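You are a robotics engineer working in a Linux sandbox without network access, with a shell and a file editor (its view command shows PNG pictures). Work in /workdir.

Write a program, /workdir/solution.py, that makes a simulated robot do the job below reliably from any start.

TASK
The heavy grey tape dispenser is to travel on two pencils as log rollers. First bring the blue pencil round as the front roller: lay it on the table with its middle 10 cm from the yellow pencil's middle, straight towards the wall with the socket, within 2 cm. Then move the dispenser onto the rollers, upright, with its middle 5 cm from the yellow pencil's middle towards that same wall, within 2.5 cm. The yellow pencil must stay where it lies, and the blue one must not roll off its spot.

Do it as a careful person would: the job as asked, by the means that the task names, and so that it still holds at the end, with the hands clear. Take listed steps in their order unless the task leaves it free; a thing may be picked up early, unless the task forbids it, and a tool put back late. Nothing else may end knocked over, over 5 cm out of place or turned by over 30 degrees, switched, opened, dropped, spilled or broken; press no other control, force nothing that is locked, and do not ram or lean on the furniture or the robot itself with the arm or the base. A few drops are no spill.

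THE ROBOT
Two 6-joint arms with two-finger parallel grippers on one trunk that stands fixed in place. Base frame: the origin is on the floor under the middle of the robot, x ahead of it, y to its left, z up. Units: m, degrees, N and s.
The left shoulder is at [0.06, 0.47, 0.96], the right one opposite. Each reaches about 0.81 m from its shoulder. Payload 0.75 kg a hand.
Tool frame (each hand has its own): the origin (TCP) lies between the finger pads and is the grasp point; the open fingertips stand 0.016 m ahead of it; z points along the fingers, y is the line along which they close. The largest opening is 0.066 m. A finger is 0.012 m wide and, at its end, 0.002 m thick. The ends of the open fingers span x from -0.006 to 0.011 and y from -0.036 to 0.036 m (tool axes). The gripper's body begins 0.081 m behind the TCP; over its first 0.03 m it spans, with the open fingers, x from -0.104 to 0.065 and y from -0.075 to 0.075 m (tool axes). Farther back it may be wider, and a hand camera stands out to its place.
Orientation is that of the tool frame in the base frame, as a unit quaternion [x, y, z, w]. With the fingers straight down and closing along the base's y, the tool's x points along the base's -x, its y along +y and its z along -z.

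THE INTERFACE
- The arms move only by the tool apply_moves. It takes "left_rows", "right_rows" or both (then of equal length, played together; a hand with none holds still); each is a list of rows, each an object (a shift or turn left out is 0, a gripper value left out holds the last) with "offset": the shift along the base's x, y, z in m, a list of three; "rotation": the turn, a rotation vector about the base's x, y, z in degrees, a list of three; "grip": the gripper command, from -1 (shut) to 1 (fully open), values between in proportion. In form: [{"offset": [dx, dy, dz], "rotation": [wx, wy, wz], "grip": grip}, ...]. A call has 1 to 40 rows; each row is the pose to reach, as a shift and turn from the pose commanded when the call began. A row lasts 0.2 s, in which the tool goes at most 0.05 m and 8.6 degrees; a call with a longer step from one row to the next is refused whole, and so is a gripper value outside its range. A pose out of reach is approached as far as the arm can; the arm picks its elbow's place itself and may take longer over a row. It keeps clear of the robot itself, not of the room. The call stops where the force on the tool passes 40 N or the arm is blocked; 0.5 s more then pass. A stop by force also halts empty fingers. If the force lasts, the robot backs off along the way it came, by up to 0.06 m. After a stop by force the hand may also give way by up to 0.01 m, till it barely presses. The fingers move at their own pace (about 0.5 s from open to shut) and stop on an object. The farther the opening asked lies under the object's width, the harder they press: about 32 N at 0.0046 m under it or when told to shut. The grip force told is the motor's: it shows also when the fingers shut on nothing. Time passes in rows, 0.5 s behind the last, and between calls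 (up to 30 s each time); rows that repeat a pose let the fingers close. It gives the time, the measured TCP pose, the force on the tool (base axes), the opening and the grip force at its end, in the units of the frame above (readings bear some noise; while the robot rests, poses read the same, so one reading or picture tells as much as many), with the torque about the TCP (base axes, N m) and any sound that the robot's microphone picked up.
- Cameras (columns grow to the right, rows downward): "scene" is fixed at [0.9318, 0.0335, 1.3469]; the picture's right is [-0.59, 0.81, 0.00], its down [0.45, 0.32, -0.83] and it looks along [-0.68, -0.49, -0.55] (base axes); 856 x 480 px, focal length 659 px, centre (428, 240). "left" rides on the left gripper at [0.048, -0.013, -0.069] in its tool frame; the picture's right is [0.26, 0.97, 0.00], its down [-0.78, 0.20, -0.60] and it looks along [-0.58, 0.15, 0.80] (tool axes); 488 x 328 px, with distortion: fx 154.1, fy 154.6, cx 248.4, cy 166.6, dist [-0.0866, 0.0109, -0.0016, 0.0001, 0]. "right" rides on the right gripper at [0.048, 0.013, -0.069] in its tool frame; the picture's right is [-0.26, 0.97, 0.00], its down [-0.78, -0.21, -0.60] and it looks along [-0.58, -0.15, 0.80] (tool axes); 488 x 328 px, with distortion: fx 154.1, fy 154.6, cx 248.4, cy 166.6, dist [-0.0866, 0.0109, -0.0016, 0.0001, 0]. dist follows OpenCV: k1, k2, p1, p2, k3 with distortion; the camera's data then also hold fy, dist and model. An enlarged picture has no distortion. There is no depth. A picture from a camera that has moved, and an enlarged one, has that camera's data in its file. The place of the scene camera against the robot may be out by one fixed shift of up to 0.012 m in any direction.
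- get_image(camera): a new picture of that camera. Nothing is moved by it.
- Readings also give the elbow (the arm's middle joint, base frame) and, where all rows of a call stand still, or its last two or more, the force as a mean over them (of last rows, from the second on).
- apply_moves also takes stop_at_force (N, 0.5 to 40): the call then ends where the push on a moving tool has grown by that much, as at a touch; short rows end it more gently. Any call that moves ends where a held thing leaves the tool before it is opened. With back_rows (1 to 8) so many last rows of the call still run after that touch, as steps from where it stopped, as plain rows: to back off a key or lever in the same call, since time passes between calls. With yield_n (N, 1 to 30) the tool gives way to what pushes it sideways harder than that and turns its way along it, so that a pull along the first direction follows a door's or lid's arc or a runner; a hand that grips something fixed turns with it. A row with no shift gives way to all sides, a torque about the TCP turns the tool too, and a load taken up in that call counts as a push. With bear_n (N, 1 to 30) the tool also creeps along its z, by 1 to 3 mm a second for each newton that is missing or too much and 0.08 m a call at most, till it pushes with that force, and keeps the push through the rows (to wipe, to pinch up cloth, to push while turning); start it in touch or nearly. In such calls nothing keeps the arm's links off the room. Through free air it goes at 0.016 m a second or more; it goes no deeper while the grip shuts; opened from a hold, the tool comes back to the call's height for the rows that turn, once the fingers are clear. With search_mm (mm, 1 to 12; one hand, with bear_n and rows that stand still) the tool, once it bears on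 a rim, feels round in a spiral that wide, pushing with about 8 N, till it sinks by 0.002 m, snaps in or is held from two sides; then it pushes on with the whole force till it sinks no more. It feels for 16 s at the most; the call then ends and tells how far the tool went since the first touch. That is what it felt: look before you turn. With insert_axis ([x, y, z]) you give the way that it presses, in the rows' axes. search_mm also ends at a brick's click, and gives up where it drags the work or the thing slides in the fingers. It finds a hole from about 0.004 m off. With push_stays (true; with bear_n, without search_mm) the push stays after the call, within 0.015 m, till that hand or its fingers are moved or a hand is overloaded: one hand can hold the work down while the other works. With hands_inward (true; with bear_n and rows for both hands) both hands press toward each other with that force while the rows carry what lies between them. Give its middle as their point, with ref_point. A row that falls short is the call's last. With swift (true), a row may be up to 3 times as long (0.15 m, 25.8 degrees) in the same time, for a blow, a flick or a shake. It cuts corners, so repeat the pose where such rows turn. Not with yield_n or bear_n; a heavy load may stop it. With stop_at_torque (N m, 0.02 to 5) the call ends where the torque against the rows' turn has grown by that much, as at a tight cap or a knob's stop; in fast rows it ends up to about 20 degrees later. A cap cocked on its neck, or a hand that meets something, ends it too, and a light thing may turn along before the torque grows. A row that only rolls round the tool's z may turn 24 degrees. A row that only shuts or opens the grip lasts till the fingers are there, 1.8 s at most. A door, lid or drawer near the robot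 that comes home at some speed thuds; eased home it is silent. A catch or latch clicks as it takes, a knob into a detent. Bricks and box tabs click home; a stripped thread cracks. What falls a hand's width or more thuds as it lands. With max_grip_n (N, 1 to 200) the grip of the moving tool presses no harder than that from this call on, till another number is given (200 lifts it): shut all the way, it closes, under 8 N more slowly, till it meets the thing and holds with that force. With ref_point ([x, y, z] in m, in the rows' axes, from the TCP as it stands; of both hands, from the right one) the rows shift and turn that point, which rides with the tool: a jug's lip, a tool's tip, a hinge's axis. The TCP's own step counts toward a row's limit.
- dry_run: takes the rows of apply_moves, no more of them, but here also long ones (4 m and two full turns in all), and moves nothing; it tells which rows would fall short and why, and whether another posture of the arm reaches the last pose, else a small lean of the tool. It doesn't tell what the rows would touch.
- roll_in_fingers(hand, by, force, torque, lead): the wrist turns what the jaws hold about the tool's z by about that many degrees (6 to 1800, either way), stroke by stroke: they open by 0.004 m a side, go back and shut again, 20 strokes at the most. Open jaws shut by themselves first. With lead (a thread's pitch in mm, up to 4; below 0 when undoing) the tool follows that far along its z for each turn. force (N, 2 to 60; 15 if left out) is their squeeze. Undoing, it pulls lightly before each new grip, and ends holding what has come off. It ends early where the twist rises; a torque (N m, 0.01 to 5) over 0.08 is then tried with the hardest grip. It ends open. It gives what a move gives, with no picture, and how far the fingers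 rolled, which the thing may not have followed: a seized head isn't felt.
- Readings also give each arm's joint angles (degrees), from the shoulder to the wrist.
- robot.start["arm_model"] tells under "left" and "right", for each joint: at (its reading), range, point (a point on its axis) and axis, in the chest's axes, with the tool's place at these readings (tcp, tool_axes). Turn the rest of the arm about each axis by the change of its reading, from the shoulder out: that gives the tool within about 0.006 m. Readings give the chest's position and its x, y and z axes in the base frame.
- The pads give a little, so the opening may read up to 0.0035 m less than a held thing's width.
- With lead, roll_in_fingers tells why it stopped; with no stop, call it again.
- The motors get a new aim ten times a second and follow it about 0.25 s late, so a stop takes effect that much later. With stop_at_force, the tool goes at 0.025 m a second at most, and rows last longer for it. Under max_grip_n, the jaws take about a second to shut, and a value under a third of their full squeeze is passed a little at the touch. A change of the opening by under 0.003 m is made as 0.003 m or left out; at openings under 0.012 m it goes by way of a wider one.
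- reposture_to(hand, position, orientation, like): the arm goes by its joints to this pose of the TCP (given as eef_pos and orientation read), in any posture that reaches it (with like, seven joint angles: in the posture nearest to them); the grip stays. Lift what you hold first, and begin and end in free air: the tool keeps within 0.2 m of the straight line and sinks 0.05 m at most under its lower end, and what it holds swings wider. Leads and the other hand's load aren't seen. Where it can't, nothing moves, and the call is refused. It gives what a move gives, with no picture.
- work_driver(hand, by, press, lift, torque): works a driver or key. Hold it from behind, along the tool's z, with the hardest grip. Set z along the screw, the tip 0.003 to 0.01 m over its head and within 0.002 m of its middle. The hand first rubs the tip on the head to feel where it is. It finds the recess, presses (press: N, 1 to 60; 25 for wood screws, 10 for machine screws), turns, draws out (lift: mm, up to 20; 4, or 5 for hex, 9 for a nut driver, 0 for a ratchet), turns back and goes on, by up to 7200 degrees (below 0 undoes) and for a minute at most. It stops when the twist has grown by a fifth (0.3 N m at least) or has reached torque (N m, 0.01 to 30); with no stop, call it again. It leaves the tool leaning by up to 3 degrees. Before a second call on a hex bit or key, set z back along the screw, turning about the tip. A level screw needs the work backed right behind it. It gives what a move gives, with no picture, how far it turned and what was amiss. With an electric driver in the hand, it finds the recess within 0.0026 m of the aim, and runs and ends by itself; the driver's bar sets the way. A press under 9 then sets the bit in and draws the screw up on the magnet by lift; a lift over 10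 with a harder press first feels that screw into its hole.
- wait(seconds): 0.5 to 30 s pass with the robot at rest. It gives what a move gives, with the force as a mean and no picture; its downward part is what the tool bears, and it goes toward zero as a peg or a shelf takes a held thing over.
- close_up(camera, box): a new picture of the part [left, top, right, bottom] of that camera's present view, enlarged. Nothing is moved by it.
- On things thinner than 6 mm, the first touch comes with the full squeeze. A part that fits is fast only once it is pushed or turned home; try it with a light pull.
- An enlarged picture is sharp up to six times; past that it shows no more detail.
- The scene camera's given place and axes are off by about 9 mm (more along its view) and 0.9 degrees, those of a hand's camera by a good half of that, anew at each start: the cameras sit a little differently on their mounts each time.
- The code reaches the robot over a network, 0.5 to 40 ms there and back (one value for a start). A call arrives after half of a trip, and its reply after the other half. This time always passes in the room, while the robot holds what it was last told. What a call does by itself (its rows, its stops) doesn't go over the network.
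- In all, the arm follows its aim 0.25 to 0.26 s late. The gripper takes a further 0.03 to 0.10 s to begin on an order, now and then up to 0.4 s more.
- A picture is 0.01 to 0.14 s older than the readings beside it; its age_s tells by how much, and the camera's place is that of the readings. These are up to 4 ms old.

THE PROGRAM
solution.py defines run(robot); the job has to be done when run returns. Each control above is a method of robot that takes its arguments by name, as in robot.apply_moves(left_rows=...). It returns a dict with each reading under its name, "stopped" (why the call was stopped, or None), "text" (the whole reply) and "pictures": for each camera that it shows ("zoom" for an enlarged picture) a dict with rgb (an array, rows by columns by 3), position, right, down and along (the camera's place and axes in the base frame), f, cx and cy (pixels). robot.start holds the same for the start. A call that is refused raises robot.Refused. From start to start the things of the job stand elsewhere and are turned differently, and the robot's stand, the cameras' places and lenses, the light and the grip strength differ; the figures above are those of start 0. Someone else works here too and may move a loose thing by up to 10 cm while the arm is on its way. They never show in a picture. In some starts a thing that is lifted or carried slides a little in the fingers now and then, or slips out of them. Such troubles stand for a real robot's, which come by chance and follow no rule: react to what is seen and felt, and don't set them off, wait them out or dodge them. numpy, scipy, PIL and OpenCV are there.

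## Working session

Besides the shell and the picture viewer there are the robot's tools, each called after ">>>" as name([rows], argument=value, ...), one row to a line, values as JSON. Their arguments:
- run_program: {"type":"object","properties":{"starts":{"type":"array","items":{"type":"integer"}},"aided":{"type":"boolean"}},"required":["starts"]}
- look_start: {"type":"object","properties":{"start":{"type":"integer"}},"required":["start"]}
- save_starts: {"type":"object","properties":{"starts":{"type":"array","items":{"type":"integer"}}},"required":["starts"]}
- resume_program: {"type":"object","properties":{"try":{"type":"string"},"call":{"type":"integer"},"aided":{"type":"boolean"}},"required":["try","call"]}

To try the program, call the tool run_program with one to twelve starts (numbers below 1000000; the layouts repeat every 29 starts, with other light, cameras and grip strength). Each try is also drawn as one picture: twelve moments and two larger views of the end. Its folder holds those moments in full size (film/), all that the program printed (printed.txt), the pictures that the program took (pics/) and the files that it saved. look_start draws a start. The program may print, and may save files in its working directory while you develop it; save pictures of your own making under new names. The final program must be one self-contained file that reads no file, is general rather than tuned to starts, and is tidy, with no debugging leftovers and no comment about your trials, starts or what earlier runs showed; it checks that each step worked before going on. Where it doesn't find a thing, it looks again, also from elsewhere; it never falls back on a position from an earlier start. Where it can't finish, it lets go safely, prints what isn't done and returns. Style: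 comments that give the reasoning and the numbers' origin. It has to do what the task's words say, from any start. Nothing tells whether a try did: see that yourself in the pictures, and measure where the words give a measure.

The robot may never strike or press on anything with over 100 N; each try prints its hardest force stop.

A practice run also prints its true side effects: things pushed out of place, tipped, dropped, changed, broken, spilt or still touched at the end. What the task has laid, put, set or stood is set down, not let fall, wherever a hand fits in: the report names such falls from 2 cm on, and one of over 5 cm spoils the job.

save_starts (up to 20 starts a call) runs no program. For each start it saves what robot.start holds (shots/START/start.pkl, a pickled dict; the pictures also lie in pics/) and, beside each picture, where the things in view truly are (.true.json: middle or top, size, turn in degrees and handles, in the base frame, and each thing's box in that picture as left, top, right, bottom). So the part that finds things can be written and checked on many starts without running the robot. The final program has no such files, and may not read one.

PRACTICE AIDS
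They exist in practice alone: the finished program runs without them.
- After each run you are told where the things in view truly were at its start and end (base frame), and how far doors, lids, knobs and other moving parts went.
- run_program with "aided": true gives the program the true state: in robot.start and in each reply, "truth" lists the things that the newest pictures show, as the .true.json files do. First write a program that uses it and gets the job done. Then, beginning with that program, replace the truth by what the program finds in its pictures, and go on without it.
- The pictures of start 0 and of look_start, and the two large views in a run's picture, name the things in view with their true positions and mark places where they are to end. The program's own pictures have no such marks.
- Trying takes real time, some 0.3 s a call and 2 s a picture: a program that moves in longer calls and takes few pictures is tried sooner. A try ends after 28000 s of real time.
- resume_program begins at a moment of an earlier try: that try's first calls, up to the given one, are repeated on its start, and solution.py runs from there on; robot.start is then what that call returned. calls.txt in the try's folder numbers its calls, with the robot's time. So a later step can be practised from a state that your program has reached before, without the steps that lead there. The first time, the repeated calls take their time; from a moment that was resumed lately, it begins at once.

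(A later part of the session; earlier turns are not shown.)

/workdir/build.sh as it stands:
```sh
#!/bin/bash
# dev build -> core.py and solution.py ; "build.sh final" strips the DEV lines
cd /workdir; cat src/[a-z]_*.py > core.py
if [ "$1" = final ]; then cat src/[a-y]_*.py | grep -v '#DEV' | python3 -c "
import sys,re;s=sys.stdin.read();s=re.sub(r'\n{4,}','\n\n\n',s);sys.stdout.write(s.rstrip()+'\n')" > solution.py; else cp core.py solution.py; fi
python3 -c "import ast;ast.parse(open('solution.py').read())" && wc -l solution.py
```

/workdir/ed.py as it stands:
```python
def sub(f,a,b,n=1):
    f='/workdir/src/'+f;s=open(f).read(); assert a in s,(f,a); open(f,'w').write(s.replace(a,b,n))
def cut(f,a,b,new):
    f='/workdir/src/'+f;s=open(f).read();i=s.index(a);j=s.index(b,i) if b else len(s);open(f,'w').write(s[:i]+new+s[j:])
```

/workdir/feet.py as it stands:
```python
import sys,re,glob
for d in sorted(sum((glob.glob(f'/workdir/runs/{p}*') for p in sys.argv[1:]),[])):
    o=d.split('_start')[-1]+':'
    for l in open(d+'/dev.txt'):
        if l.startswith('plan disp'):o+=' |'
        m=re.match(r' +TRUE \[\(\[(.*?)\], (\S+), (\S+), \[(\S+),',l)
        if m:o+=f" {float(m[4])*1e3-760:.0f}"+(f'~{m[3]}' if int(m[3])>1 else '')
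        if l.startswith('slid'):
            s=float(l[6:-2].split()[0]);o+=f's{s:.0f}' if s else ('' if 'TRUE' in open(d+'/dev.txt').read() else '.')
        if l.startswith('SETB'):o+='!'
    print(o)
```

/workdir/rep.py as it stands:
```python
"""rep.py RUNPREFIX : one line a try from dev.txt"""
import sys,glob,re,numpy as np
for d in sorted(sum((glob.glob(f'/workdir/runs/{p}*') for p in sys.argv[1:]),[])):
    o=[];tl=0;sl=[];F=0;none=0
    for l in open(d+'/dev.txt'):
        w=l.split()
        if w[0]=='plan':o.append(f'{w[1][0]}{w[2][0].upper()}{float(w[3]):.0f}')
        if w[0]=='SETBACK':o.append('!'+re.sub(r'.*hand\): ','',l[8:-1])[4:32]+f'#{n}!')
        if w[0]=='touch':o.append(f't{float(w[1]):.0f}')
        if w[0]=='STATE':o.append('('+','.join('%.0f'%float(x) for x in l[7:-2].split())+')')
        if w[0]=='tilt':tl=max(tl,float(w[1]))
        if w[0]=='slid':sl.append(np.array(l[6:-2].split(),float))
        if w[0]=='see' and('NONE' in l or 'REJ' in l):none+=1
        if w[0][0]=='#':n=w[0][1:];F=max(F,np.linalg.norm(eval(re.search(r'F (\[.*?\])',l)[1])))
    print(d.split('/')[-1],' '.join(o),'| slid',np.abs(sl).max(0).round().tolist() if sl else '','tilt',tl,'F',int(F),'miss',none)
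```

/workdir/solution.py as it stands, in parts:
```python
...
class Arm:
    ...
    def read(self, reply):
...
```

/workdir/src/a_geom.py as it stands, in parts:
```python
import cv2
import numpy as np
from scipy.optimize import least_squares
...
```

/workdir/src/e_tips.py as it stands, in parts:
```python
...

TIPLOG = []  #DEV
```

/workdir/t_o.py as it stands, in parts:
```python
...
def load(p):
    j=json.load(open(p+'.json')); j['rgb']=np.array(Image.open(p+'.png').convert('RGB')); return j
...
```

>>> run_program(starts=[201,230,226,228,237,233,221,174,232], aided=true)

```text
start 201: the program ran to its end; ended at 154 s after 168 calls; force stops 0; side effects: none; picture: runs/022_start201/film.png
truly, at the start (base frame, m): pencil middle [0.447, -0.183, 0.764], turned -90.0 degrees; table front strip top [0.375, -0.22, 0.76], turned -90.0 degrees; tape dispenser middle [0.351, 0.159, 0.796], turned 0.0 degrees; pencil middle [0.356, -0.087, 0.764], turned -90.0 degrees; water brush middle [0.564, -0.169, 0.772], turned 147.0 degrees; blue card middle [0.585, 0.135, 0.76], its own corners [[0.526, 0.172, 0.76], [0.531, 0.09, 0.76], [0.644, 0.098, 0.76], [0.639, 0.18, 0.76]], 100% lying open; pen cap middle [0.596, -0.05, 0.771], turned -103.0 degrees; gift box lid middle [0.585, 0.28, 0.788], turned -94.0 degrees; brush head middle [0.62, -0.128, 0.772], turned 151.0 degrees; gift box middle [0.585, 0.28, 0.776], turned -94.0 degrees; blank white card middle [0.567, -0.416, 0.765], its own corners [[0.525, -0.472, 0.765], [0.607, -0.473, 0.765], [0.609, -0.36, 0.765], [0.527, -0.359, 0.765]], 100% lying open; harbour brush pen middle [0.638, -0.02, 0.77], turned -105.0 degrees; lagoon brush pen middle [0.656, -0.013, 0.77], turned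 72.0 degrees; flamingo card middle [0.669, -0.148, 0.765], its own corners [[0.607, -0.115, 0.765], [0.618, -0.197, 0.765], [0.73, -0.181, 0.765], [0.719, -0.1, 0.765]], 100% lying open; melon brush pen middle [0.649, -0.064, 0.77], turned -103.0 degrees; foxglove brush pen middle [0.663, -0.04, 0.77], turned -95.0 degrees
truly, at the end (base frame, m): pencil middle [0.457, -0.085, 0.764], turned -89.0 degrees; table front strip top [0.375, -0.22, 0.76], turned -90.0 degrees; tape dispenser middle [0.409, -0.085, 0.803], turned -7.0 degrees; pencil middle [0.357, -0.087, 0.764], turned -90.0 degrees; blank white card middle [0.567, -0.416, 0.765], its own corners [[0.525, -0.472, 0.765], [0.607, -0.473, 0.765], [0.609, -0.36, 0.765], [0.527, -0.359, 0.765]], 100% lying open; sponge middle [0.58, -0.575, 0.776]
Setback: the dispenser has been moved
Done.
calls 168 t 153.9 off [0.9, 2.5, 3.5]

start 230: the program ran to its end; ended at 148 s after 168 calls; force stops 0; side effects: none; picture: runs/022_start230/film.png
truly, at the start (base frame, m): pencil middle [0.447, -0.183, 0.764], turned -90.0 degrees; table front strip top [0.375, -0.22, 0.76], turned -90.0 degrees; tape dispenser middle [0.351, 0.159, 0.796], turned 0.0 degrees; pencil middle [0.356, -0.087, 0.764], turned -90.0 degrees; water brush middle [0.564, -0.169, 0.772], turned 147.0 degrees; blue card middle [0.585, 0.135, 0.76], its own corners [[0.526, 0.172, 0.76], [0.531, 0.09, 0.76], [0.644, 0.098, 0.76], [0.639, 0.18, 0.76]], 100% lying open; gift box lid middle [0.585, 0.28, 0.788], turned -94.0 degrees; brush head middle [0.62, -0.128, 0.772], turned 151.0 degrees; gift box middle [0.585, 0.28, 0.776], turned -94.0 degrees; blank white card middle [0.567, -0.416, 0.765],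 its own corners [[0.525, -0.472, 0.765], [0.607, -0.473, 0.765], [0.609, -0.36, 0.765], [0.527, -0.359, 0.765]], 100% lying open; pen cap middle [0.596, -0.05, 0.771], turned -103.0 degrees; flamingo card middle [0.669, -0.148, 0.765], its own corners [[0.607, -0.115, 0.765], [0.618, -0.197, 0.765], [0.73, -0.181, 0.765], [0.719, -0.1, 0.765]], 100% lying open; melon brush pen middle [0.649, -0.064, 0.77], turned -103.0 degrees; glass craft mat middle [0.7, -0.221, 0.762], turned -90.0 degrees; terry cloth middle [0.694, -0.318, 0.772], its own corners [[0.706, -0.223, 0.768], [0.679, -0.369, 0.768], [0.681, -0.452, 0.772], [0.654, -0.241, 0.781]], 52% lying open; rosehip brush pen middle [0.659, -0.053, 0.77], turned 74.0 degrees
truly, at the end (base frame, m): pencil middle [0.457, -0.086, 0.764], turned -90.0 degrees; table front strip top [0.375, -0.22, 0.76], turned -90.0 degrees; tape dispenser middle [0.413, -0.087, 0.803], turned -6.0 degrees; pencil middle [0.357, -0.093, 0.764], turned -90.0 degrees; tumbler middle [0.59, 0.42, 0.806], turned -90.0 degrees; blank white card middle [0.567, -0.416, 0.765], its own corners [[0.525, -0.472, 0.765], [0.607, -0.473, 0.765], [0.609, -0.36, 0.765], [0.527, -0.359, 0.765]], 100% lying open; sponge middle [0.58, -0.575, 0.776]; gift box lid middle [0.585, 0.28, 0.788], turned -94.0 degrees
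Done.
calls 168 t 147.7 off [5.8, 1.6, 6.1]

start 226: the program ran to its end; ended at 144 s after 167 calls; force stops 0; side effects: none; picture: runs/022_start226/film.png
truly, at the start (base frame, m): pencil middle [0.455, -0.186, 0.764], turned -90.0 degrees; table front strip top [0.375, -0.22, 0.76], turned -90.0 degrees; tape dispenser middle [0.324, 0.118, 0.796], turned 0.0 degrees; pencil middle [0.373, -0.073, 0.764], turned -90.0 degrees; blue card middle [0.585, 0.135, 0.76], its own corners [[0.526, 0.172, 0.76], [0.531, 0.09, 0.76], [0.644, 0.098, 0.76], [0.639, 0.18, 0.76]], 100% lying open; pen cap middle [0.586, -0.004, 0.771], turned -105.0 degrees; pen cap middle [0.603, 0.004, 0.771], turned 72.0 degrees; pen cap middle [0.61, -0.025, 0.771], turned -95.0 degrees; gift box lid middle [0.585, 0.28, 0.788], turned -94.0 degrees; gift box middle [0.585, 0.28, 0.776], turned -94.0 degrees; harbour brush pen middle [0.638, -0.02, 0.77], turned -105.0 degrees; lagoon brush pen middle [0.656, -0.013, 0.77], turned 72.0 degrees; water brush cap middle [0.71, 0.065, 0.78], turned -90.0 degrees; foxglove brush pen middle [0.663, -0.04, 0.77], turned -95.0 degrees; melon brush pen middle [0.649, -0.064, 0.77], turned -103.0 degrees; rosehip brush pen middle [0.659, -0.053, 0.77], turned 74.0 degrees
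truly, at the end (base frame, m): pencil middle [0.473, -0.07, 0.764], turned -90.0 degrees; table front strip top [0.375, -0.22, 0.76], turned -90.0 degrees; tape dispenser middle [0.428, -0.077, 0.803], turned -5.0 degrees; pencil middle [0.375, -0.075, 0.764], turned -90.0 degrees; tumbler middle [0.59, 0.42, 0.806], turned -90.0 degrees; blank white card middle [0.567, -0.416, 0.765], its own corners [[0.525, -0.472, 0.765], [0.607, -0.473, 0.765], [0.609, -0.36, 0.765], [0.527, -0.359, 0.765]], 100% lying open; sponge middle [0.58, -0.575, 0.776]; gift box lid middle [0.585, 0.28, 0.788], turned -94.0 degrees
Done.
calls 167 t 144.1 off [2.9, 3.0, 6.5]

start 228: the program ran to its end; ended at 305 s after 317 calls; force stops 0; side effects: none; picture: runs/022_start228/film.png
truly, at the start (base frame, m): pencil middle [0.421, -0.225, 0.764], turned -90.0 degrees; table front strip top [0.325, -0.22, 0.76], turned -90.0 degrees; tape dispenser middle [0.327, 0.14, 0.796], turned 0.0 degrees; pencil middle [0.326, -0.075, 0.764], turned -90.0 degrees; blank white card middle [0.517, -0.416, 0.765], its own corners [[0.475, -0.472, 0.765], [0.557, -0.473, 0.765], [0.559, -0.36, 0.765], [0.477, -0.359, 0.765]], 100% lying open; terry cloth middle [0.644, -0.318, 0.772], its own corners [[0.656, -0.223, 0.768], [0.629, -0.369, 0.768], [0.631, -0.452, 0.772], [0.604, -0.241, 0.781]], 52% lying open; water brush middle [0.514, -0.169, 0.772], turned 147.0 degrees; sponge middle [0.53, -0.575, 0.776]; glass craft mat middle [0.65, -0.221, 0.762], turned -90.0 degrees; brush head middle [0.57, -0.128, 0.772], turned 151.0 degrees; ink mixing dish middle [0.655, -0.535, 0.773], turned -90.0 degrees; flamingo card middle [0.619, -0.148, 0.765], its own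 corners [[0.557, -0.115, 0.765], [0.568, -0.196, 0.765], [0.68, -0.181, 0.765], [0.669, -0.1, 0.765]], 100% lying open; blue card middle [0.535, 0.135, 0.76], its own corners [[0.476, 0.172, 0.76], [0.481, 0.09, 0.76], [0.594, 0.098, 0.76], [0.589, 0.18, 0.76]], 100% lying open; pen cap middle [0.536, -0.004, 0.771], turned -105.0 degrees; pen cap middle [0.553, 0.004, 0.771], turned 72.0 degrees; pen cap middle [0.56, -0.025, 0.771], turned -95.0 degrees
truly, at the end (base frame, m): pencil middle [0.426, -0.077, 0.764], turned -90.0 degrees; table front strip top [0.325, -0.22, 0.76], turned -90.0 degrees; tape dispenser middle [0.378, -0.073, 0.803], turned -2.0 degrees; pencil middle [0.327, -0.075, 0.764], turned -90.0 degrees; tumbler middle [0.54, 0.42, 0.806], turned -90.0 degrees; blank white card middle [0.517, -0.416, 0.765], its own corners [[0.475, -0.472, 0.765], [0.557, -0.473, 0.765], [0.559, -0.36, 0.765], [0.477, -0.359, 0.765]], 100% lying open; sponge middle [0.53, -0.575, 0.776]; gift box lid middle [0.535, 0.28, 0.788], turned -94.0 degrees; gift box middle [0.535, 0.28, 0.776], turned -94.0 degrees; measuring jug middle [0.67, 0.53, 0.832], turned 10.0 degrees
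Setback: the dispenser has slid in the fingers
Setback: the dispenser is no longer under the hand
Done.
calls 317 t 305.1 off [2.4, 3.3, 4.7]

start 237: the program ran to its end; ended at 168 s after 202 calls; force stops 0; side effects: none; picture: runs/022_start237/film.png
truly, at the start (base frame, m): pencil middle [0.478, -0.151, 0.764], turned -90.0 degrees; table front strip top [0.375, -0.22, 0.76], turned -90.0 degrees; tape dispenser middle [0.349, 0.167, 0.796], turned 0.0 degrees; pencil middle [0.38, -0.051, 0.764], turned -90.0 degrees; gift box lid middle [0.585, 0.28, 0.788], turned -94.0 degrees; blue card middle [0.585, 0.135, 0.76], its own corners [[0.526, 0.172, 0.76], [0.531, 0.09, 0.76], [0.644, 0.098, 0.76], [0.639, 0.18, 0.76]], 100% lying open; gift box middle [0.585, 0.28, 0.776], turned -94.0 degrees; pen cap middle [0.586, -0.004, 0.771], turned -105.0 degrees; water brush middle [0.564, -0.169, 0.772], turned 147.0 degrees; tumbler middle [0.59, 0.42, 0.806], turned -90.0 degrees; pen cap middle [0.61, -0.025, 0.771], turned -95.0 degrees; pen cap middle [0.606, -0.039, 0.771], turned 74.0 degrees; pen cap middle [0.596, -0.05, 0.771], turned -103.0 degrees; rubber stamp middle [0.705, 0.21, 0.772], turned -96.0 degrees; harbour brush pen middle [0.638, -0.02, 0.77], turned -105.0 degrees; brush head middle [0.62, -0.128, 0.772], turned 151.0 degrees
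truly, at the end (base frame, m): pencil middle [0.487, -0.052, 0.764], turned -91.0 degrees; table front strip top [0.375, -0.22, 0.76], turned -90.0 degrees; tape dispenser middle [0.429, -0.047, 0.803], turned -3.0 degrees; pencil middle [0.381, -0.052, 0.764], turned -90.0 degrees; blank white card middle [0.567, -0.416, 0.765], its own corners [[0.525, -0.472, 0.765], [0.607, -0.473, 0.765], [0.609, -0.36, 0.765], [0.527, -0.359, 0.765]], 100% lying open; tumbler middle [0.59, 0.42, 0.806], turned -90.0 degrees; sponge middle [0.58, -0.575, 0.776]
Setback: the dispenser has been moved
Done.
calls 202 t 167.9 off [1.8, 8.3, 3.3]

start 233: the program ran to its end; ended at 141 s after 158 calls; force stops 0; side effects: none; picture: runs/022_start233/film.png
truly, at the start (base frame, m): pencil middle [0.401, -0.181, 0.764], turned -90.0 degrees; table front strip top [0.325, -0.17, 0.76], turned -90.0 degrees; tape dispenser middle [0.343, 0.127, 0.796], turned 0.0 degrees; pencil middle [0.321, -0.034, 0.764], turned -90.0 degrees; water brush middle [0.514, -0.119, 0.772], turned 147.0 degrees; pen cap middle [0.536, 0.046, 0.771], turned -105.0 degrees; blank white card middle [0.517, -0.366, 0.765], its own corners [[0.475, -0.422, 0.765], [0.557, -0.423, 0.765], [0.559, -0.31, 0.765], [0.477, -0.309, 0.765]], 100% lying open; pen cap middle [0.553, 0.054, 0.771], turned 72.0 degrees; blue card middle [0.535, 0.185, 0.76], its own corners [[0.476, 0.222, 0.76], [0.481, 0.14, 0.76], [0.594, 0.148, 0.76], [0.589, 0.23, 0.76]], 100% lying open; pen cap middle [0.546, 0.0, 0.771], turned -103.0 degrees; pen cap middle [0.56, 0.025, 0.771], turned -95.0 degrees; terry cloth middle [0.644, -0.268, 0.772], its own corners [[0.656, -0.173, 0.768], [0.629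, -0.319, 0.768], [0.631, -0.402, 0.772], [0.604, -0.191, 0.781]], 52% lying open; harbour brush pen middle [0.588, 0.03, 0.77], turned -105.0 degrees; flamingo card middle [0.619, -0.098, 0.765], its own corners [[0.557, -0.065, 0.765], [0.568, -0.147, 0.765], [0.68, -0.131, 0.765], [0.669, -0.05, 0.765]], 100% lying open; glass craft mat middle [0.65, -0.171, 0.762], turned -90.0 degrees; gift box lid middle [0.535, 0.33, 0.788], turned -94.0 degrees
truly, at the end (base frame, m): pencil middle [0.421, -0.031, 0.764], turned -90.0 degrees; table front strip top [0.325, -0.17, 0.76], turned -90.0 degrees; tape dispenser middle [0.374, -0.037, 0.803], turned -1.0 degrees; pencil middle [0.322, -0.034, 0.764], turned -90.0 degrees; sponge middle [0.53, -0.525, 0.776]; blank white card middle [0.517, -0.366, 0.765], its own corners [[0.475, -0.422, 0.765], [0.557, -0.423, 0.765], [0.559, -0.31, 0.765], [0.477, -0.309, 0.765]], 100% lying open; gift box lid middle [0.535, 0.33, 0.788], turned -94.0 degrees; gift box middle [0.535, 0.33, 0.776], turned -94.0 degrees
Done.
calls 158 t 141.0 off [0.7, 3.2, 2.5]

start 221: the program ran to its end; ended at 172 s after 203 calls; force stops 0; side effects: none; picture: runs/022_start221/film.png
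truly, at the start (base frame, m): pencil middle [0.446, -0.159, 0.764], turned -90.0 degrees; table front strip top [0.375, -0.22, 0.76], turned -90.0 degrees; tape dispenser middle [0.396, 0.137, 0.796], turned 0.0 degrees; pencil middle [0.375, -0.053, 0.764], turned -90.0 degrees; water brush middle [0.564, -0.169, 0.772], turned 147.0 degrees; blue card middle [0.585, 0.135, 0.76], its own corners [[0.526, 0.172, 0.76], [0.531, 0.09, 0.76], [0.644, 0.098, 0.76], [0.639, 0.18, 0.76]], 100% lying open; brush head middle [0.62, -0.128, 0.772], turned 151.0 degrees; gift box lid middle [0.585, 0.28, 0.788], turned -94.0 degrees; gift box middle [0.585, 0.28, 0.776], turned -94.0 degrees; blank white card middle [0.567, -0.416, 0.765], its own corners [[0.525, -0.472, 0.765], [0.607, -0.473, 0.765], [0.609, -0.36, 0.765], [0.527, -0.359, 0.765]], 100% lying open; harbour brush pen middle [0.638, -0.02, 0.77], turned -105.0 degrees; flamingo card middle [0.669, -0.148, 0.765], its own corners [[0.607, -0.115, 0.765], [0.618, -0.197, 0.765], [0.73, -0.181, 0.765], [0.719, -0.1, 0.765]], 100% lying open; melon brush pen middle [0.649, -0.064, 0.77], turned -103.0 degrees; lagoon brush pen middle [0.656, -0.013, 0.77], turned 72.0 degrees; rosehip brush pen middle [0.659, -0.053, 0.77], turned 74.0 degrees; glass craft mat middle [0.7, -0.221, 0.762], turned -90.0 degrees
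truly, at the end (base frame, m): pencil middle [0.479, -0.06, 0.764], turned -90.0 degrees; table front strip top [0.375, -0.22, 0.76], turned -90.0 degrees; tape dispenser middle [0.432, -0.057, 0.803], turned -1.0 degrees; pencil middle [0.376, -0.057, 0.764], turned -90.0 degrees; tumbler middle [0.59, 0.42, 0.806], turned -90.0 degrees; blank white card middle [0.567, -0.416, 0.765], its own corners [[0.525, -0.472, 0.765], [0.607, -0.473, 0.765], [0.609, -0.36, 0.765], [0.527, -0.359, 0.765]], 100% lying open; sponge middle [0.58, -0.575, 0.776]; gift box lid middle [0.585, 0.28, 0.788], turned -94.0 degrees
Setback: the dispenser has been moved
Done.
calls 203 t 171.8 off [4.7, 7.4, 9.9]

start 174: the program ran to its end; ended at 256 s after 239 calls; force stops 0; side effects: none; picture: runs/022_start174/film.png
truly, at the start (base frame, m): pencil middle [0.42, -0.776, 0.764], turned -135.0 degrees; table front strip top [0.392, -0.704, 0.76], turned -135.0 degrees; tape dispenser middle [0.689, -0.421, 0.796], turned -45.0 degrees; pencil middle [0.507, -0.575, 0.764], turned -135.0 degrees
truly, at the end (base frame, m): pencil middle [0.576, -0.648, 0.764], turned -136.0 degrees; table front strip top [0.392, -0.704, 0.76], turned -135.0 degrees; tape dispenser middle [0.547, -0.613, 0.803], turned -44.0 degrees; pencil middle [0.508, -0.576, 0.764], turned -135.0 degrees
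Done.
calls 239 t 256.4 off [1.0, 2.1, 5.1]

start 232: the program ran to its end; ended at 240 s after 235 calls; force stops 0; side effects: none; picture: runs/022_start232/film.png
truly, at the start (base frame, m): pencil middle [0.42, -0.776, 0.764], turned -135.0 degrees; table front strip top [0.392, -0.704, 0.76], turned -135.0 degrees; tape dispenser middle [0.689, -0.421, 0.796], turned -45.0 degrees; pencil middle [0.507, -0.575, 0.764], turned -135.0 degrees
truly, at the end (base frame, m): pencil middle [0.581, -0.642, 0.764], turned -135.0 degrees; table front strip top [0.392, -0.704, 0.76], turned -135.0 degrees; tape dispenser middle [0.546, -0.61, 0.803], turned -43.0 degrees; pencil middle [0.509, -0.576, 0.764], turned -135.0 degrees
Setback: the dispenser has been moved
Done.
calls 235 t 239.6 off [1.6, 4.6, 4.1]
```

```bash
cd /workdir && python3 rep.py 022; python3 feet.py 022; sed -n '/SETBACK the dispenser has slid/,$p' runs/022_start228/dev.txt | grep "^see\|SETB\|STATE\|^plan\|reset" | cut -c1-150 | head -130
```

```text
022_start174 (0,206,240) bR0 t4 t5 (0,3,240) dR28 t-1 (1,4,141) dR28 t2 (2,4,5) (1,2,5) | slid [0.0, 0.0] tilt 0 F 32 miss 48
022_start201 (0,96,252) bR0 t5 t5 (0,2,252) dL28 !dispenser has been moved#62! (0,2,183) dL28 t4 (1,3,4) (1,2,4) | slid [0.0, 0.0] tilt 6.1 F 31 miss 6
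022_start221 (0,110,192) bR4 t2 t2 (0,4,192) dL28 !dispenser has been moved#66! (0,5,282) dL28 t4 (4,6,8) (5,7,10) | slid [2.0, 0.0] tilt 2.2 F 34 miss 7
022_start226 (0,114,214) bR0 t5 t5 (0,4,214) dL28 t2 (2,4,5) (3,3,6) | slid [0.0, 0.0] tilt 4.6 F 35 miss 10
022_start228 (0,150,219) bR0 t2 t3 (0,1,219) dL28 !dispenser has slid in the fi#153! t-8 (1,2,209) dL28 !dispenser is no longer under#174! (1,2,292) dL28 t-0 (1,2,2) (2,3,5) | slid [24.0, 0.0] tilt 2.7 F 36 miss 58
022_start230 (0,96,251) bR0 t4 t4 (0,1,252) dL28 t4 (5,2,5) (6,2,6) | slid [0.0, 0.0] tilt 5.9 F 32 miss 4
022_start232 (0,205,240) bR0 t5 t5 (0,3,240) dR28 t-1 (1,0,140) dR28 !dispenser has been moved#105! (1,1,167) dR28 t8 (1,1,142) dR28 t1 (3,3,3) (2,5,4) | slid [0.0, 0.0] tilt 0 F 34 miss 3
022_start233 (0,149,163) bR0 t4 t4 (0,5,163) dL16 t-1 (1,4,2) (1,3,2) | slid [6.0, 0.0] tilt 0 F 31 miss 4
022_start237 (0,100,233) bR12 t-1 t-2 (0,7,233) dL28 !dispenser has been moved#74! (0,6,272) dL28 t-3 (4,10,4) (2,8,3) | slid [0.0, 0.0] tilt 1.2 F 31 miss 10
174: | | 0 8 14 14 14 14 14 15 14 14 14 13 15 14 15 15 14 14 14 16 15~2 13 14 14
201: |! | 0 10 17 20 15 14 14 14 14 14 15 14~2 12 14 13 13~2 14 13 13 13 13 14 12~2 15 13 12 12~2 6~4 14~6
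221: |! | 0 17s2 17 18s2 16 16 14 17 16 16 16 16 15 16 13s2 13s2 13s2 13s2 12s2 14s2 13s2 13s2 13s2 13s2 14s2 13s2 13s2 12s2 14s2 13s2 13s2 14s2 12s2 13s2 13s2 14s2 14s2 13s2 13s2 13s2 13s2 13s2 7~2s2
226: | 0 17 19 19 16 17 16 17 16 16 18 17 16 16 17 16 18 16 16 17 17 16 17 16 17 17 15 16 16 17 16 17 14~3 11~4
228: | 0 15 17 0s24! |! | 0 16 18 17 15 17 15 16 14 17 16 15 16 15 16 15 16 14 16 17 14 17 14 16 16 14 16 15 16 16 15 16 15 14s4 16~2s4 18s4 17s4 17s4 18s4 18s4 18s4 17s4 18s4 17s4 17s4 17~3s4
230: | 0 15 18 20 16 16 16 17 16 15 15 16 16 16 16 15 15 15 15 16 15 15 15 16 15 15 15 15 15 16 15 14 15 15 14 15 15~2 8~4 6~6
232: | |! | | 0 6 17 14 15 15 15 14 16 15 15 15 14 15 16 15 15 14 15 15 15 15 16 16
233: | 0 13 18 21 18 18 16 17 17 17 16 16 18 17 17 9s6 9~2s6 20s6 21s6 16s6 16s6 16s6 17s6 16s6 16s6 15s6 17s6 16s6
237: |! | 0 18 22 23 21 20 21 21 21 20 21 20 20 21 21 20 20 21 21 20 21 20 20 20 21 20 20 20 21 20 20 20 20 20 19 21 20 21 20 20 20 22
SETBACK the dispenser has slid in the fingers
see #165 yellow left 0.03 whole [327.3 -80.9 -89.9   0.1   0.    0.1] [0.1 0.1 4. ] err [1.3, -5.9, 0.1]
see #166 blue left 0.03 whole [427.  -83.4 -90.2  -0.3   0.   -0.1] [0.6 0.4 4. ] err [2.0, -6.4, -0.2]
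see #167 dispenser left 0.03 whole [330.6 121.9   0.3   0.9  -0.3  -0.5] [  5.3   0.5 114. ] err [2.6, -6.1, 0.3]
STATE [  0.8   2.3 208.6]
plan dispenser left 28.0
see #169 yellow left 0.03 whole [327.8 -81.2 -90.    0.1   0.    0.1] [0.2 0.1 4. ] err [1.8, -6.2, -0.0]
see #170 blue left 0.03 whole [427.5 -83.9 -90.3  -0.3   0.   -0.1] [0.3 0.2 4. ] err [2.5, -6.9, -0.3]
see #171 dispenser left 0.03 whole [330.7 121.8   0.3   1.1  -0.3  -0.6] [  7.7   0.1 115. ] err [2.7, -6.2, 0.3]
see #173 dispenser left 0.03 whole [331.  121.4   0.3   0.9  -0.5  -0.1] [ 5.1  0.8 73. ] err [3.0, -6.6, 0.3]
see #175 dispenser left 0.03 part REJECTED  [1689.7  292.7   30. ] err 
see #176 dispenser left 0.04 NONE   err 
see #177 dispenser left 0.12 NONE   err 
see #178 dispenser scene 0.03 NONE   err 
see #179 dispenser scene 0.12 NONE   err 
SETBACK the dispenser is no longer under the hand
see #184 yellow left 0.03 whole [327.8 -81.4 -90.1   0.1  -0.    0.1] [0.4 0.4 4. ] err [1.8, -6.4, -0.1]
see #185 blue left 0.03 whole [427.6 -84.3 -90.3  -0.3   0.   -0.1] [0.4 0.2 4. ] err [2.6, -7.3, -0.3]
reset dispenser [3464.6 1433.5   58. ]
see #186 dispenser left 0.03 whole [344.4 208.9  -1.5   0.2  -0.9  -0.1] [ 6.5  0.1 58. ] err [2.4, -7.1, 0.5]
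see #188 yellow left 0.03 part [327.8 -81.  -90.2   0.1  -0.    0.1] [0.7 0.6 3. ] err [1.8, -6.0, -0.2]
see #189 blue left 0.03 whole [427.3 -84.  -90.3  -0.1  -0.    0.1] [0.4 0.3 4. ] err [2.3, -7.0, -0.3]
see #190 dispenser left 0.03 whole [345.2 209.3  -1.8   0.8  -0.6  -0.4] [  7.9   0.4 116. ] err [3.2, -6.7, 0.2]
STATE [  0.8   2.5 292.4]
plan dispenser left 28.0
see #192 yellow left 0.03 whole [327.7 -80.8 -90.2   0.1   0.    0. ] [0.3 0.2 4. ] err [1.7, -5.8, -0.2]
see #193 blue left 0.03 whole [427.1 -83.8 -90.3   0.   -0.    0.2] [0.3 0.2 4. ] err [2.1, -6.8, -0.3]
see #194 dispenser left 0.03 whole [345.2 209.4  -1.8   1.   -0.6  -0.4] [  8.4   0.2 116. ] err [3.2, -6.6, 0.2]
see #196 dispenser left 0.03 whole [345.3 209.1  -1.8   0.9  -0.7   0. ] [ 6.   1.1 73. ] err [3.3, -6.9, 0.2]
see #198 dispenser left 0.03 part [345.2 209.1  -1.8   0.8  -0.7   0.1] [ 4.1  0.8 57. ] err [3.2, -6.9, 0.2]
see #200 dispenser left 0.03 whole [344.9 209.2  -1.8   0.7  -0.6   0.2] [12.2  1.  64. ] err [2.9, -6.8, 0.2]
see #312 yellow left 0.03 whole [327.  -81.7 -90.3   0.1   0.    0. ] [0.2 0.2 4. ] err [-0.0, -6.7, -0.3]
see #313 blue left 0.03 whole [427.9 -83.6 -90.2  -0.3  -0.    0.2] [1.3 0.7 4. ] err [1.9, -6.6, -0.2]
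see #314 dispenser left 0.03 whole [378.4 -79.6  -2.3   9.4  -1.   -0.9] [  6.    0.7 120. ] err [0.4, -6.6, -0.3]
STATE [0.9 2.3 2.4]
see #316 yellow scene 0.03 whole [328.9 -81.4 -90.6   0.1  -0.    0.1] [1.9 1.5 4. ] err [1.9, -6.4, -0.6]
see #317 blue scene 0.03 NONE   err 
STATE [2.4 3.3 4.7]
```

```bash
cd /workdir && sed -n '1,/plan dispenser/p' runs/022_start228/dev.txt | grep "^see\|SETB\|STATE\|^plan\|reset" | cut -c1-130 | awk '{k=$3" "$4" "$6; if(k==p){n++} else {if(n)print "   x"n; n=0; print}; p=k}' | head -70; ls runs/022_start228/pics | grep scene
```

```text
see #4 yellow scene 0.04 part REJECTED   err 
   x9
reset yellow None
see #14 yellow scene 0.12 whole [285.7 -81.1 -89.3  -0.   -0.   -0. ] [0. 0. 4.] err [-40.3, -6.1, 0.7]
see #15 blue scene 0.12 part REJECTED  [0. 0. 4.] err 
   x3
see #19 blue scene 0.12 NONE   err 
see #20 blue scene 0.12 part REJECTED  [0. 0. 4.] err 
   x3
see #24 blue scene 0.12 NONE   err 
   x1
see #26 blue scene 0.12 part REJECTED  [0. 0. 4.] err 
   x1
see #28 blue scene 0.12 NONE   err 
see #30 blue right 0.12 part REJECTED  [0. 0. 4.] err 
   x1
see #32 blue scene 0.12 part REJECTED  [0. 0. 4.] err 
   x1
see #36 blue left 0.12 NONE   err 
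see #37 blue scene 0.12 NONE   err 
see #40 blue right 0.12 part REJECTED  [0. 0. 4.] err 
reset blue [0. 0. 4.]
see #41 blue right 0.04 whole [ 419.3 -208.2  -90.4   -0.    -0.    -0. ] [0.4 0.4 4. ] err [-1.7, 16.8, -0.4]
see #42 dispenser scene 0.12 NONE   err 
   x9
see #53 dispenser right 0.12 NONE   err 
see #54 dispenser scene 0.12 NONE   err 
see #57 dispenser left 0.12 NONE   err 
see #58 dispenser scene 0.12 NONE   err 
see #61 dispenser right 0.12 NONE   err 
see #62 dispenser scene 0.12 NONE   err 
see #65 dispenser left 0.12 NONE   err 
see #66 dispenser scene 0.12 NONE   err 
reset dispenser [0.4 0.4 4. ]
see #68 dispenser left 0.12 whole [342.1 121.5  -2.7  -0.    0.   -0. ] [  9.3   1.8 123. ] err [15.1, -18.5, -2.7]
see #72 yellow right 0.03 part [309.8 -70.4 -88.7   0.    0.    0.1] [5.6 5.6 3. ] err [-16.2, 4.6, 1.3]
see #73 blue right 0.03 whole [ 413.2 -227.2  -89.6   -0.    -0.    -0. ] [2.8 2.4 4. ] err [-7.8, -2.2, 0.4]
see #74 dispenser right 0.03 whole [329.  127.2  -0.2   0.    0.   -0. ] [12.   7.2 36. ] err [2.0, -12.8, -0.2]
see #77 yellow right 0.03 whole [327.5 -85.9 -90.1   0.   -0.    0. ] [1.5 1.1 4. ] err [1.5, -10.9, -0.1]
see #78 dispenser right 0.03 part [329.  128.3   0.4   0.    0.   -0. ] [ 2.9  1.7 21. ] err [2.0, -11.7, 0.4]
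see #81 yellow right 0.03 part [326.5 -86.1 -90.1   0.   -0.    0. ] [0.4 0.4 3. ] err [0.5, -11.1, -0.1]
see #82 blue right 0.03 whole [ 421.1 -236.8  -90.2   -0.1   -0.    -0. ] [1.3 0.6 4. ] err [0.1, -11.8, -0.2]
see #83 dispenser right 0.03 whole [329.5 127.8   0.1   0.   -0.   -0. ] [ 2.6  0.6 36. ] err [2.5, -12.2, 0.1]
STATE [  0.  150.5 219.1]
plan blue right 0.0
see #86 yellow right 0.03 part [326.4 -85.9 -90.1   0.1  -0.    0. ] [0.3 0.2 3. ] err [0.4, -10.9, -0.1]
see #87 blue right 0.03 whole [ 421.  -236.6  -90.2   -0.1   -0.    -0. ] [0.3 0.1 4. ] err [-0.0, -11.6, -0.2]
see #88 dispenser right 0.03 whole [329.1 128.    0.    0.   -0.   -0. ] [ 4.3  0.1 36. ] err [2.1, -12.0, 0.0]
see #91 blue right 0.03 whole [ 420.8 -236.5  -90.2   -0.1   -0.    -0. ] [0.2 0.2 4. ] err [-0.2, -11.5, -0.2]
see #94 blue right 0.03 part [ 423.9 -233.   -90.2   -0.1   -0.    -0. ] [0.6 0.5 3. ] err [2.9, -8.0, -0.2]
see #122 yellow right 0.03 NONE   err 
see #123 yellow right 0.12 part [329.2 -82.8 -90.1   0.1  -0.    0. ] [0.4 0.4 3. ] err [3.2, -7.8, -0.1]
see #124 blue right 0.03 whole [428.8 -83.4 -90.5  -0.   -0.   -0. ] [0.1 0.1 4. ] err [3.8, -6.4, -0.5]
see #125 dispenser right 0.03 NONE   err 
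   x1
STATE [  0.    1.  219.2]
plan dispenser left 28.0
000_scene.json
000_scene.png
004_scene.json
004_scene.png
```

```bash
cd /workdir && python3 - <<'E'
import pickle,cv2,numpy as np
from PIL import Image
S=pickle.load(open('runs/022_start228/sights.pkl','rb'))
ims=[cv2.resize(np.array(Image.open('runs/022_start228/pics/004_scene.png').convert('RGB')),(500,300))]
for s in S:
    if s['n'] in (5,16,31,42,43): ims.append(cv2.resize(s['pic']['rgb'],(500,300)))
Image.fromarray(np.vstack([np.hstack(ims[:3]),np.hstack(ims[3:])])).save('pics/o228.png')
E
```

```text
(no output)
```

View /workdir/pics/o228.png

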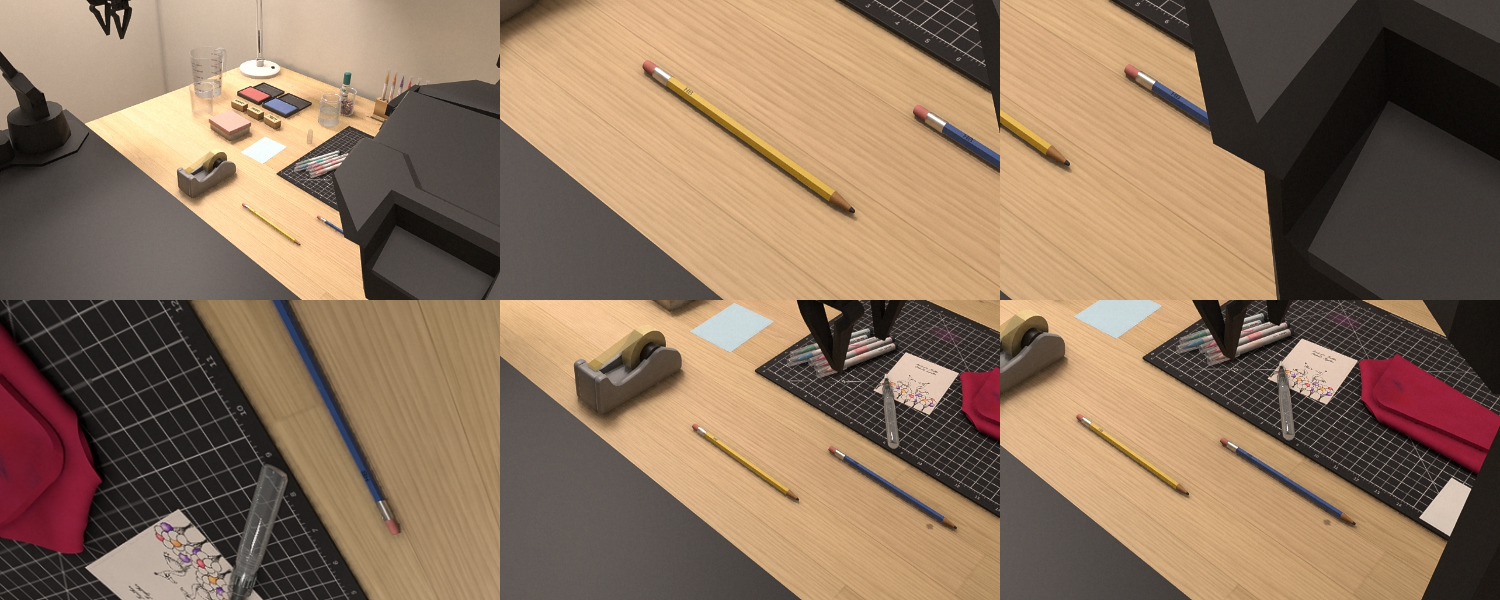

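```bash
cd /workdir && python3 - <<'E'
from ed import *
sub('a_geom.py','import cv2\n','''"""Put the tape dispenser on two pencils as log rollers.

The program looks at the table, does the first step that is still open, and looks again: the blue
pencil is laid 10 cm ahead of the yellow one, then the dispenser is set on both. A slip or a moved
thing thus only costs another round. The yellow pencil is never handled.

Poses are 4 x 4 matrices in the base frame, lengths are metres and angles radians. Sizes and
colours are those of the things themselves; the limits of rows and forces are the interface's.
"""

import cv2
''')
sub('e_tips.py','TIPLOG = []  #DEV\n','TIPLOG = []  #DEV\n')
E
./build.sh final; awk 'length>100{print FILENAME":"FNR": "length": "$0}' src/[a-y]_*.py | grep -v DEV | cut -c1-170; python3 -m pyflakes solution.py 2>&1 | head; python3 - <<'E'
import re,collections
s=open('/workdir/solution.py').read()
names=re.findall(r'^\s*(?:def|class) (\w+)',s,re.M)+re.findall(r'^\s*([A-Z_]{3,})\b.*=',s,re.M)
print([n for n in set(names) if len(re.findall(r'\b'+n+r'\b',s))<2])
E
```

```text
1411 solution.py
src/c_pencil.py:38: 107:     traced = [trace_pencil(view, name, *streak) for streak in streaks(view, name, centre, radius, 20 * MM)]
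src/h_arm.py:75: 106:             return np.arcsin(wrists[..., 2] / lengths) + np.arccos(np.minimum(lengths / self.STRAIGHT, 1))
src/h_arm.py:79: 107:         wrists = Rotation.from_rotvec(turns).apply(tool[:3, :3] @ self.wrist) + tool[:3, 3] - self.shoulder
src/h_arm.py:84: 104:             fit &= upper_arm_slope(wrists) <= upper_arm_slope(carry(before, self.wrist) - self.shoulder)
src/h_arm.py:127: 105:         """Stop pressing: bring the command back to the hand, and as far above as a load (N) will sag."""
src/h_arm.py:134: 104:         poses = [self.kinematics.forward(q) for q in [self.angles + self.lead + self.strain, *commands]]
src/i_eyes.py:42: 103:             return self.robot.close_up(camera=camera, box=box.astype(int).tolist())["pictures"]["zoom"]
src/i_eyes.py:51: 111:                 (x * half[0], y * half[1], z) for x in (-1, 1) for y in (-1, 1) for z in (0, SIZES[name][2])]))
src/i_eyes.py:79: 103:         sighting = find_fingertips(View(picture, self.mount(side)), np.eye(4), self.arms[side].opening)
src/j_job.py:20: 101:     return pose_of(rotation, UP * 5.5 * MM * abs(np.sin(lean)) - rotation @ [2.5 * MM, 0, TIP_AHEAD])
src/j_job.py:90: 104:             pose = backed(pose_of(turn(np.cross(outward, UP) * lean) @ upright, place[:3, 3]), distance)
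src/j_job.py:96: 102:         return sorted(self.arms.values(), key=lambda arm: np.linalg.norm(place[:3, 3] - arm.shoulder))
src/j_job.py:99: 105:         """Look for a thing ever farther from likely places: by the scene camera, then from the hands."""
src/j_job.py:101: 104:         spots = [shifted(place, step) for step in sorted(steps, key=np.linalg.norm) for place in likely]
src/j_job.py:111: 103:                     if any(self.eyes.spot(name, camera, spot, 0.12) for camera in (arm.side, "scene")):
src/j_job.py:121: 105:         everywhere = np.array([0.5, 0, TABLE_Z]), 1.1  # the middle and radius of all that the arms reach
src/j_job.py:137: 105:                 yellow = [middle for middle, _ in streaks(views[0], "yellow", *everywhere, shortest=0.1)]
src/j_job.py:164: 103:         """Look at the pencils with the hands clear. Only a fixed camera tells a small shift of all."""
src/j_job.py:225: 103:         """Come down on a thing in stages, looking at it anew at each; gives the pose to hold it at."""
src/j_job.py:230: 102:             if not (self.eyes.see(name, arm.side) or self.eyes.see(name, "scene") or self.lost_sight):
src/j_job.py:324: 105:         """A pose that the laden arm gets to: this one, or a tilted one about as clear of the rollers."""
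src/j_job.py:384: 101:         allowed = {"yellow": 20, "blue": 17 if self.home_is_fixed else 9, "dispenser": 17}[name] * MM
src/j_job.py:386: 101:             rollers = carry(inverse(place), [self.belief.place(roller)[:3, 3] for roller in PENCILS])
python3.13: No module named pyflakes
['__getitem__', 'run']
```

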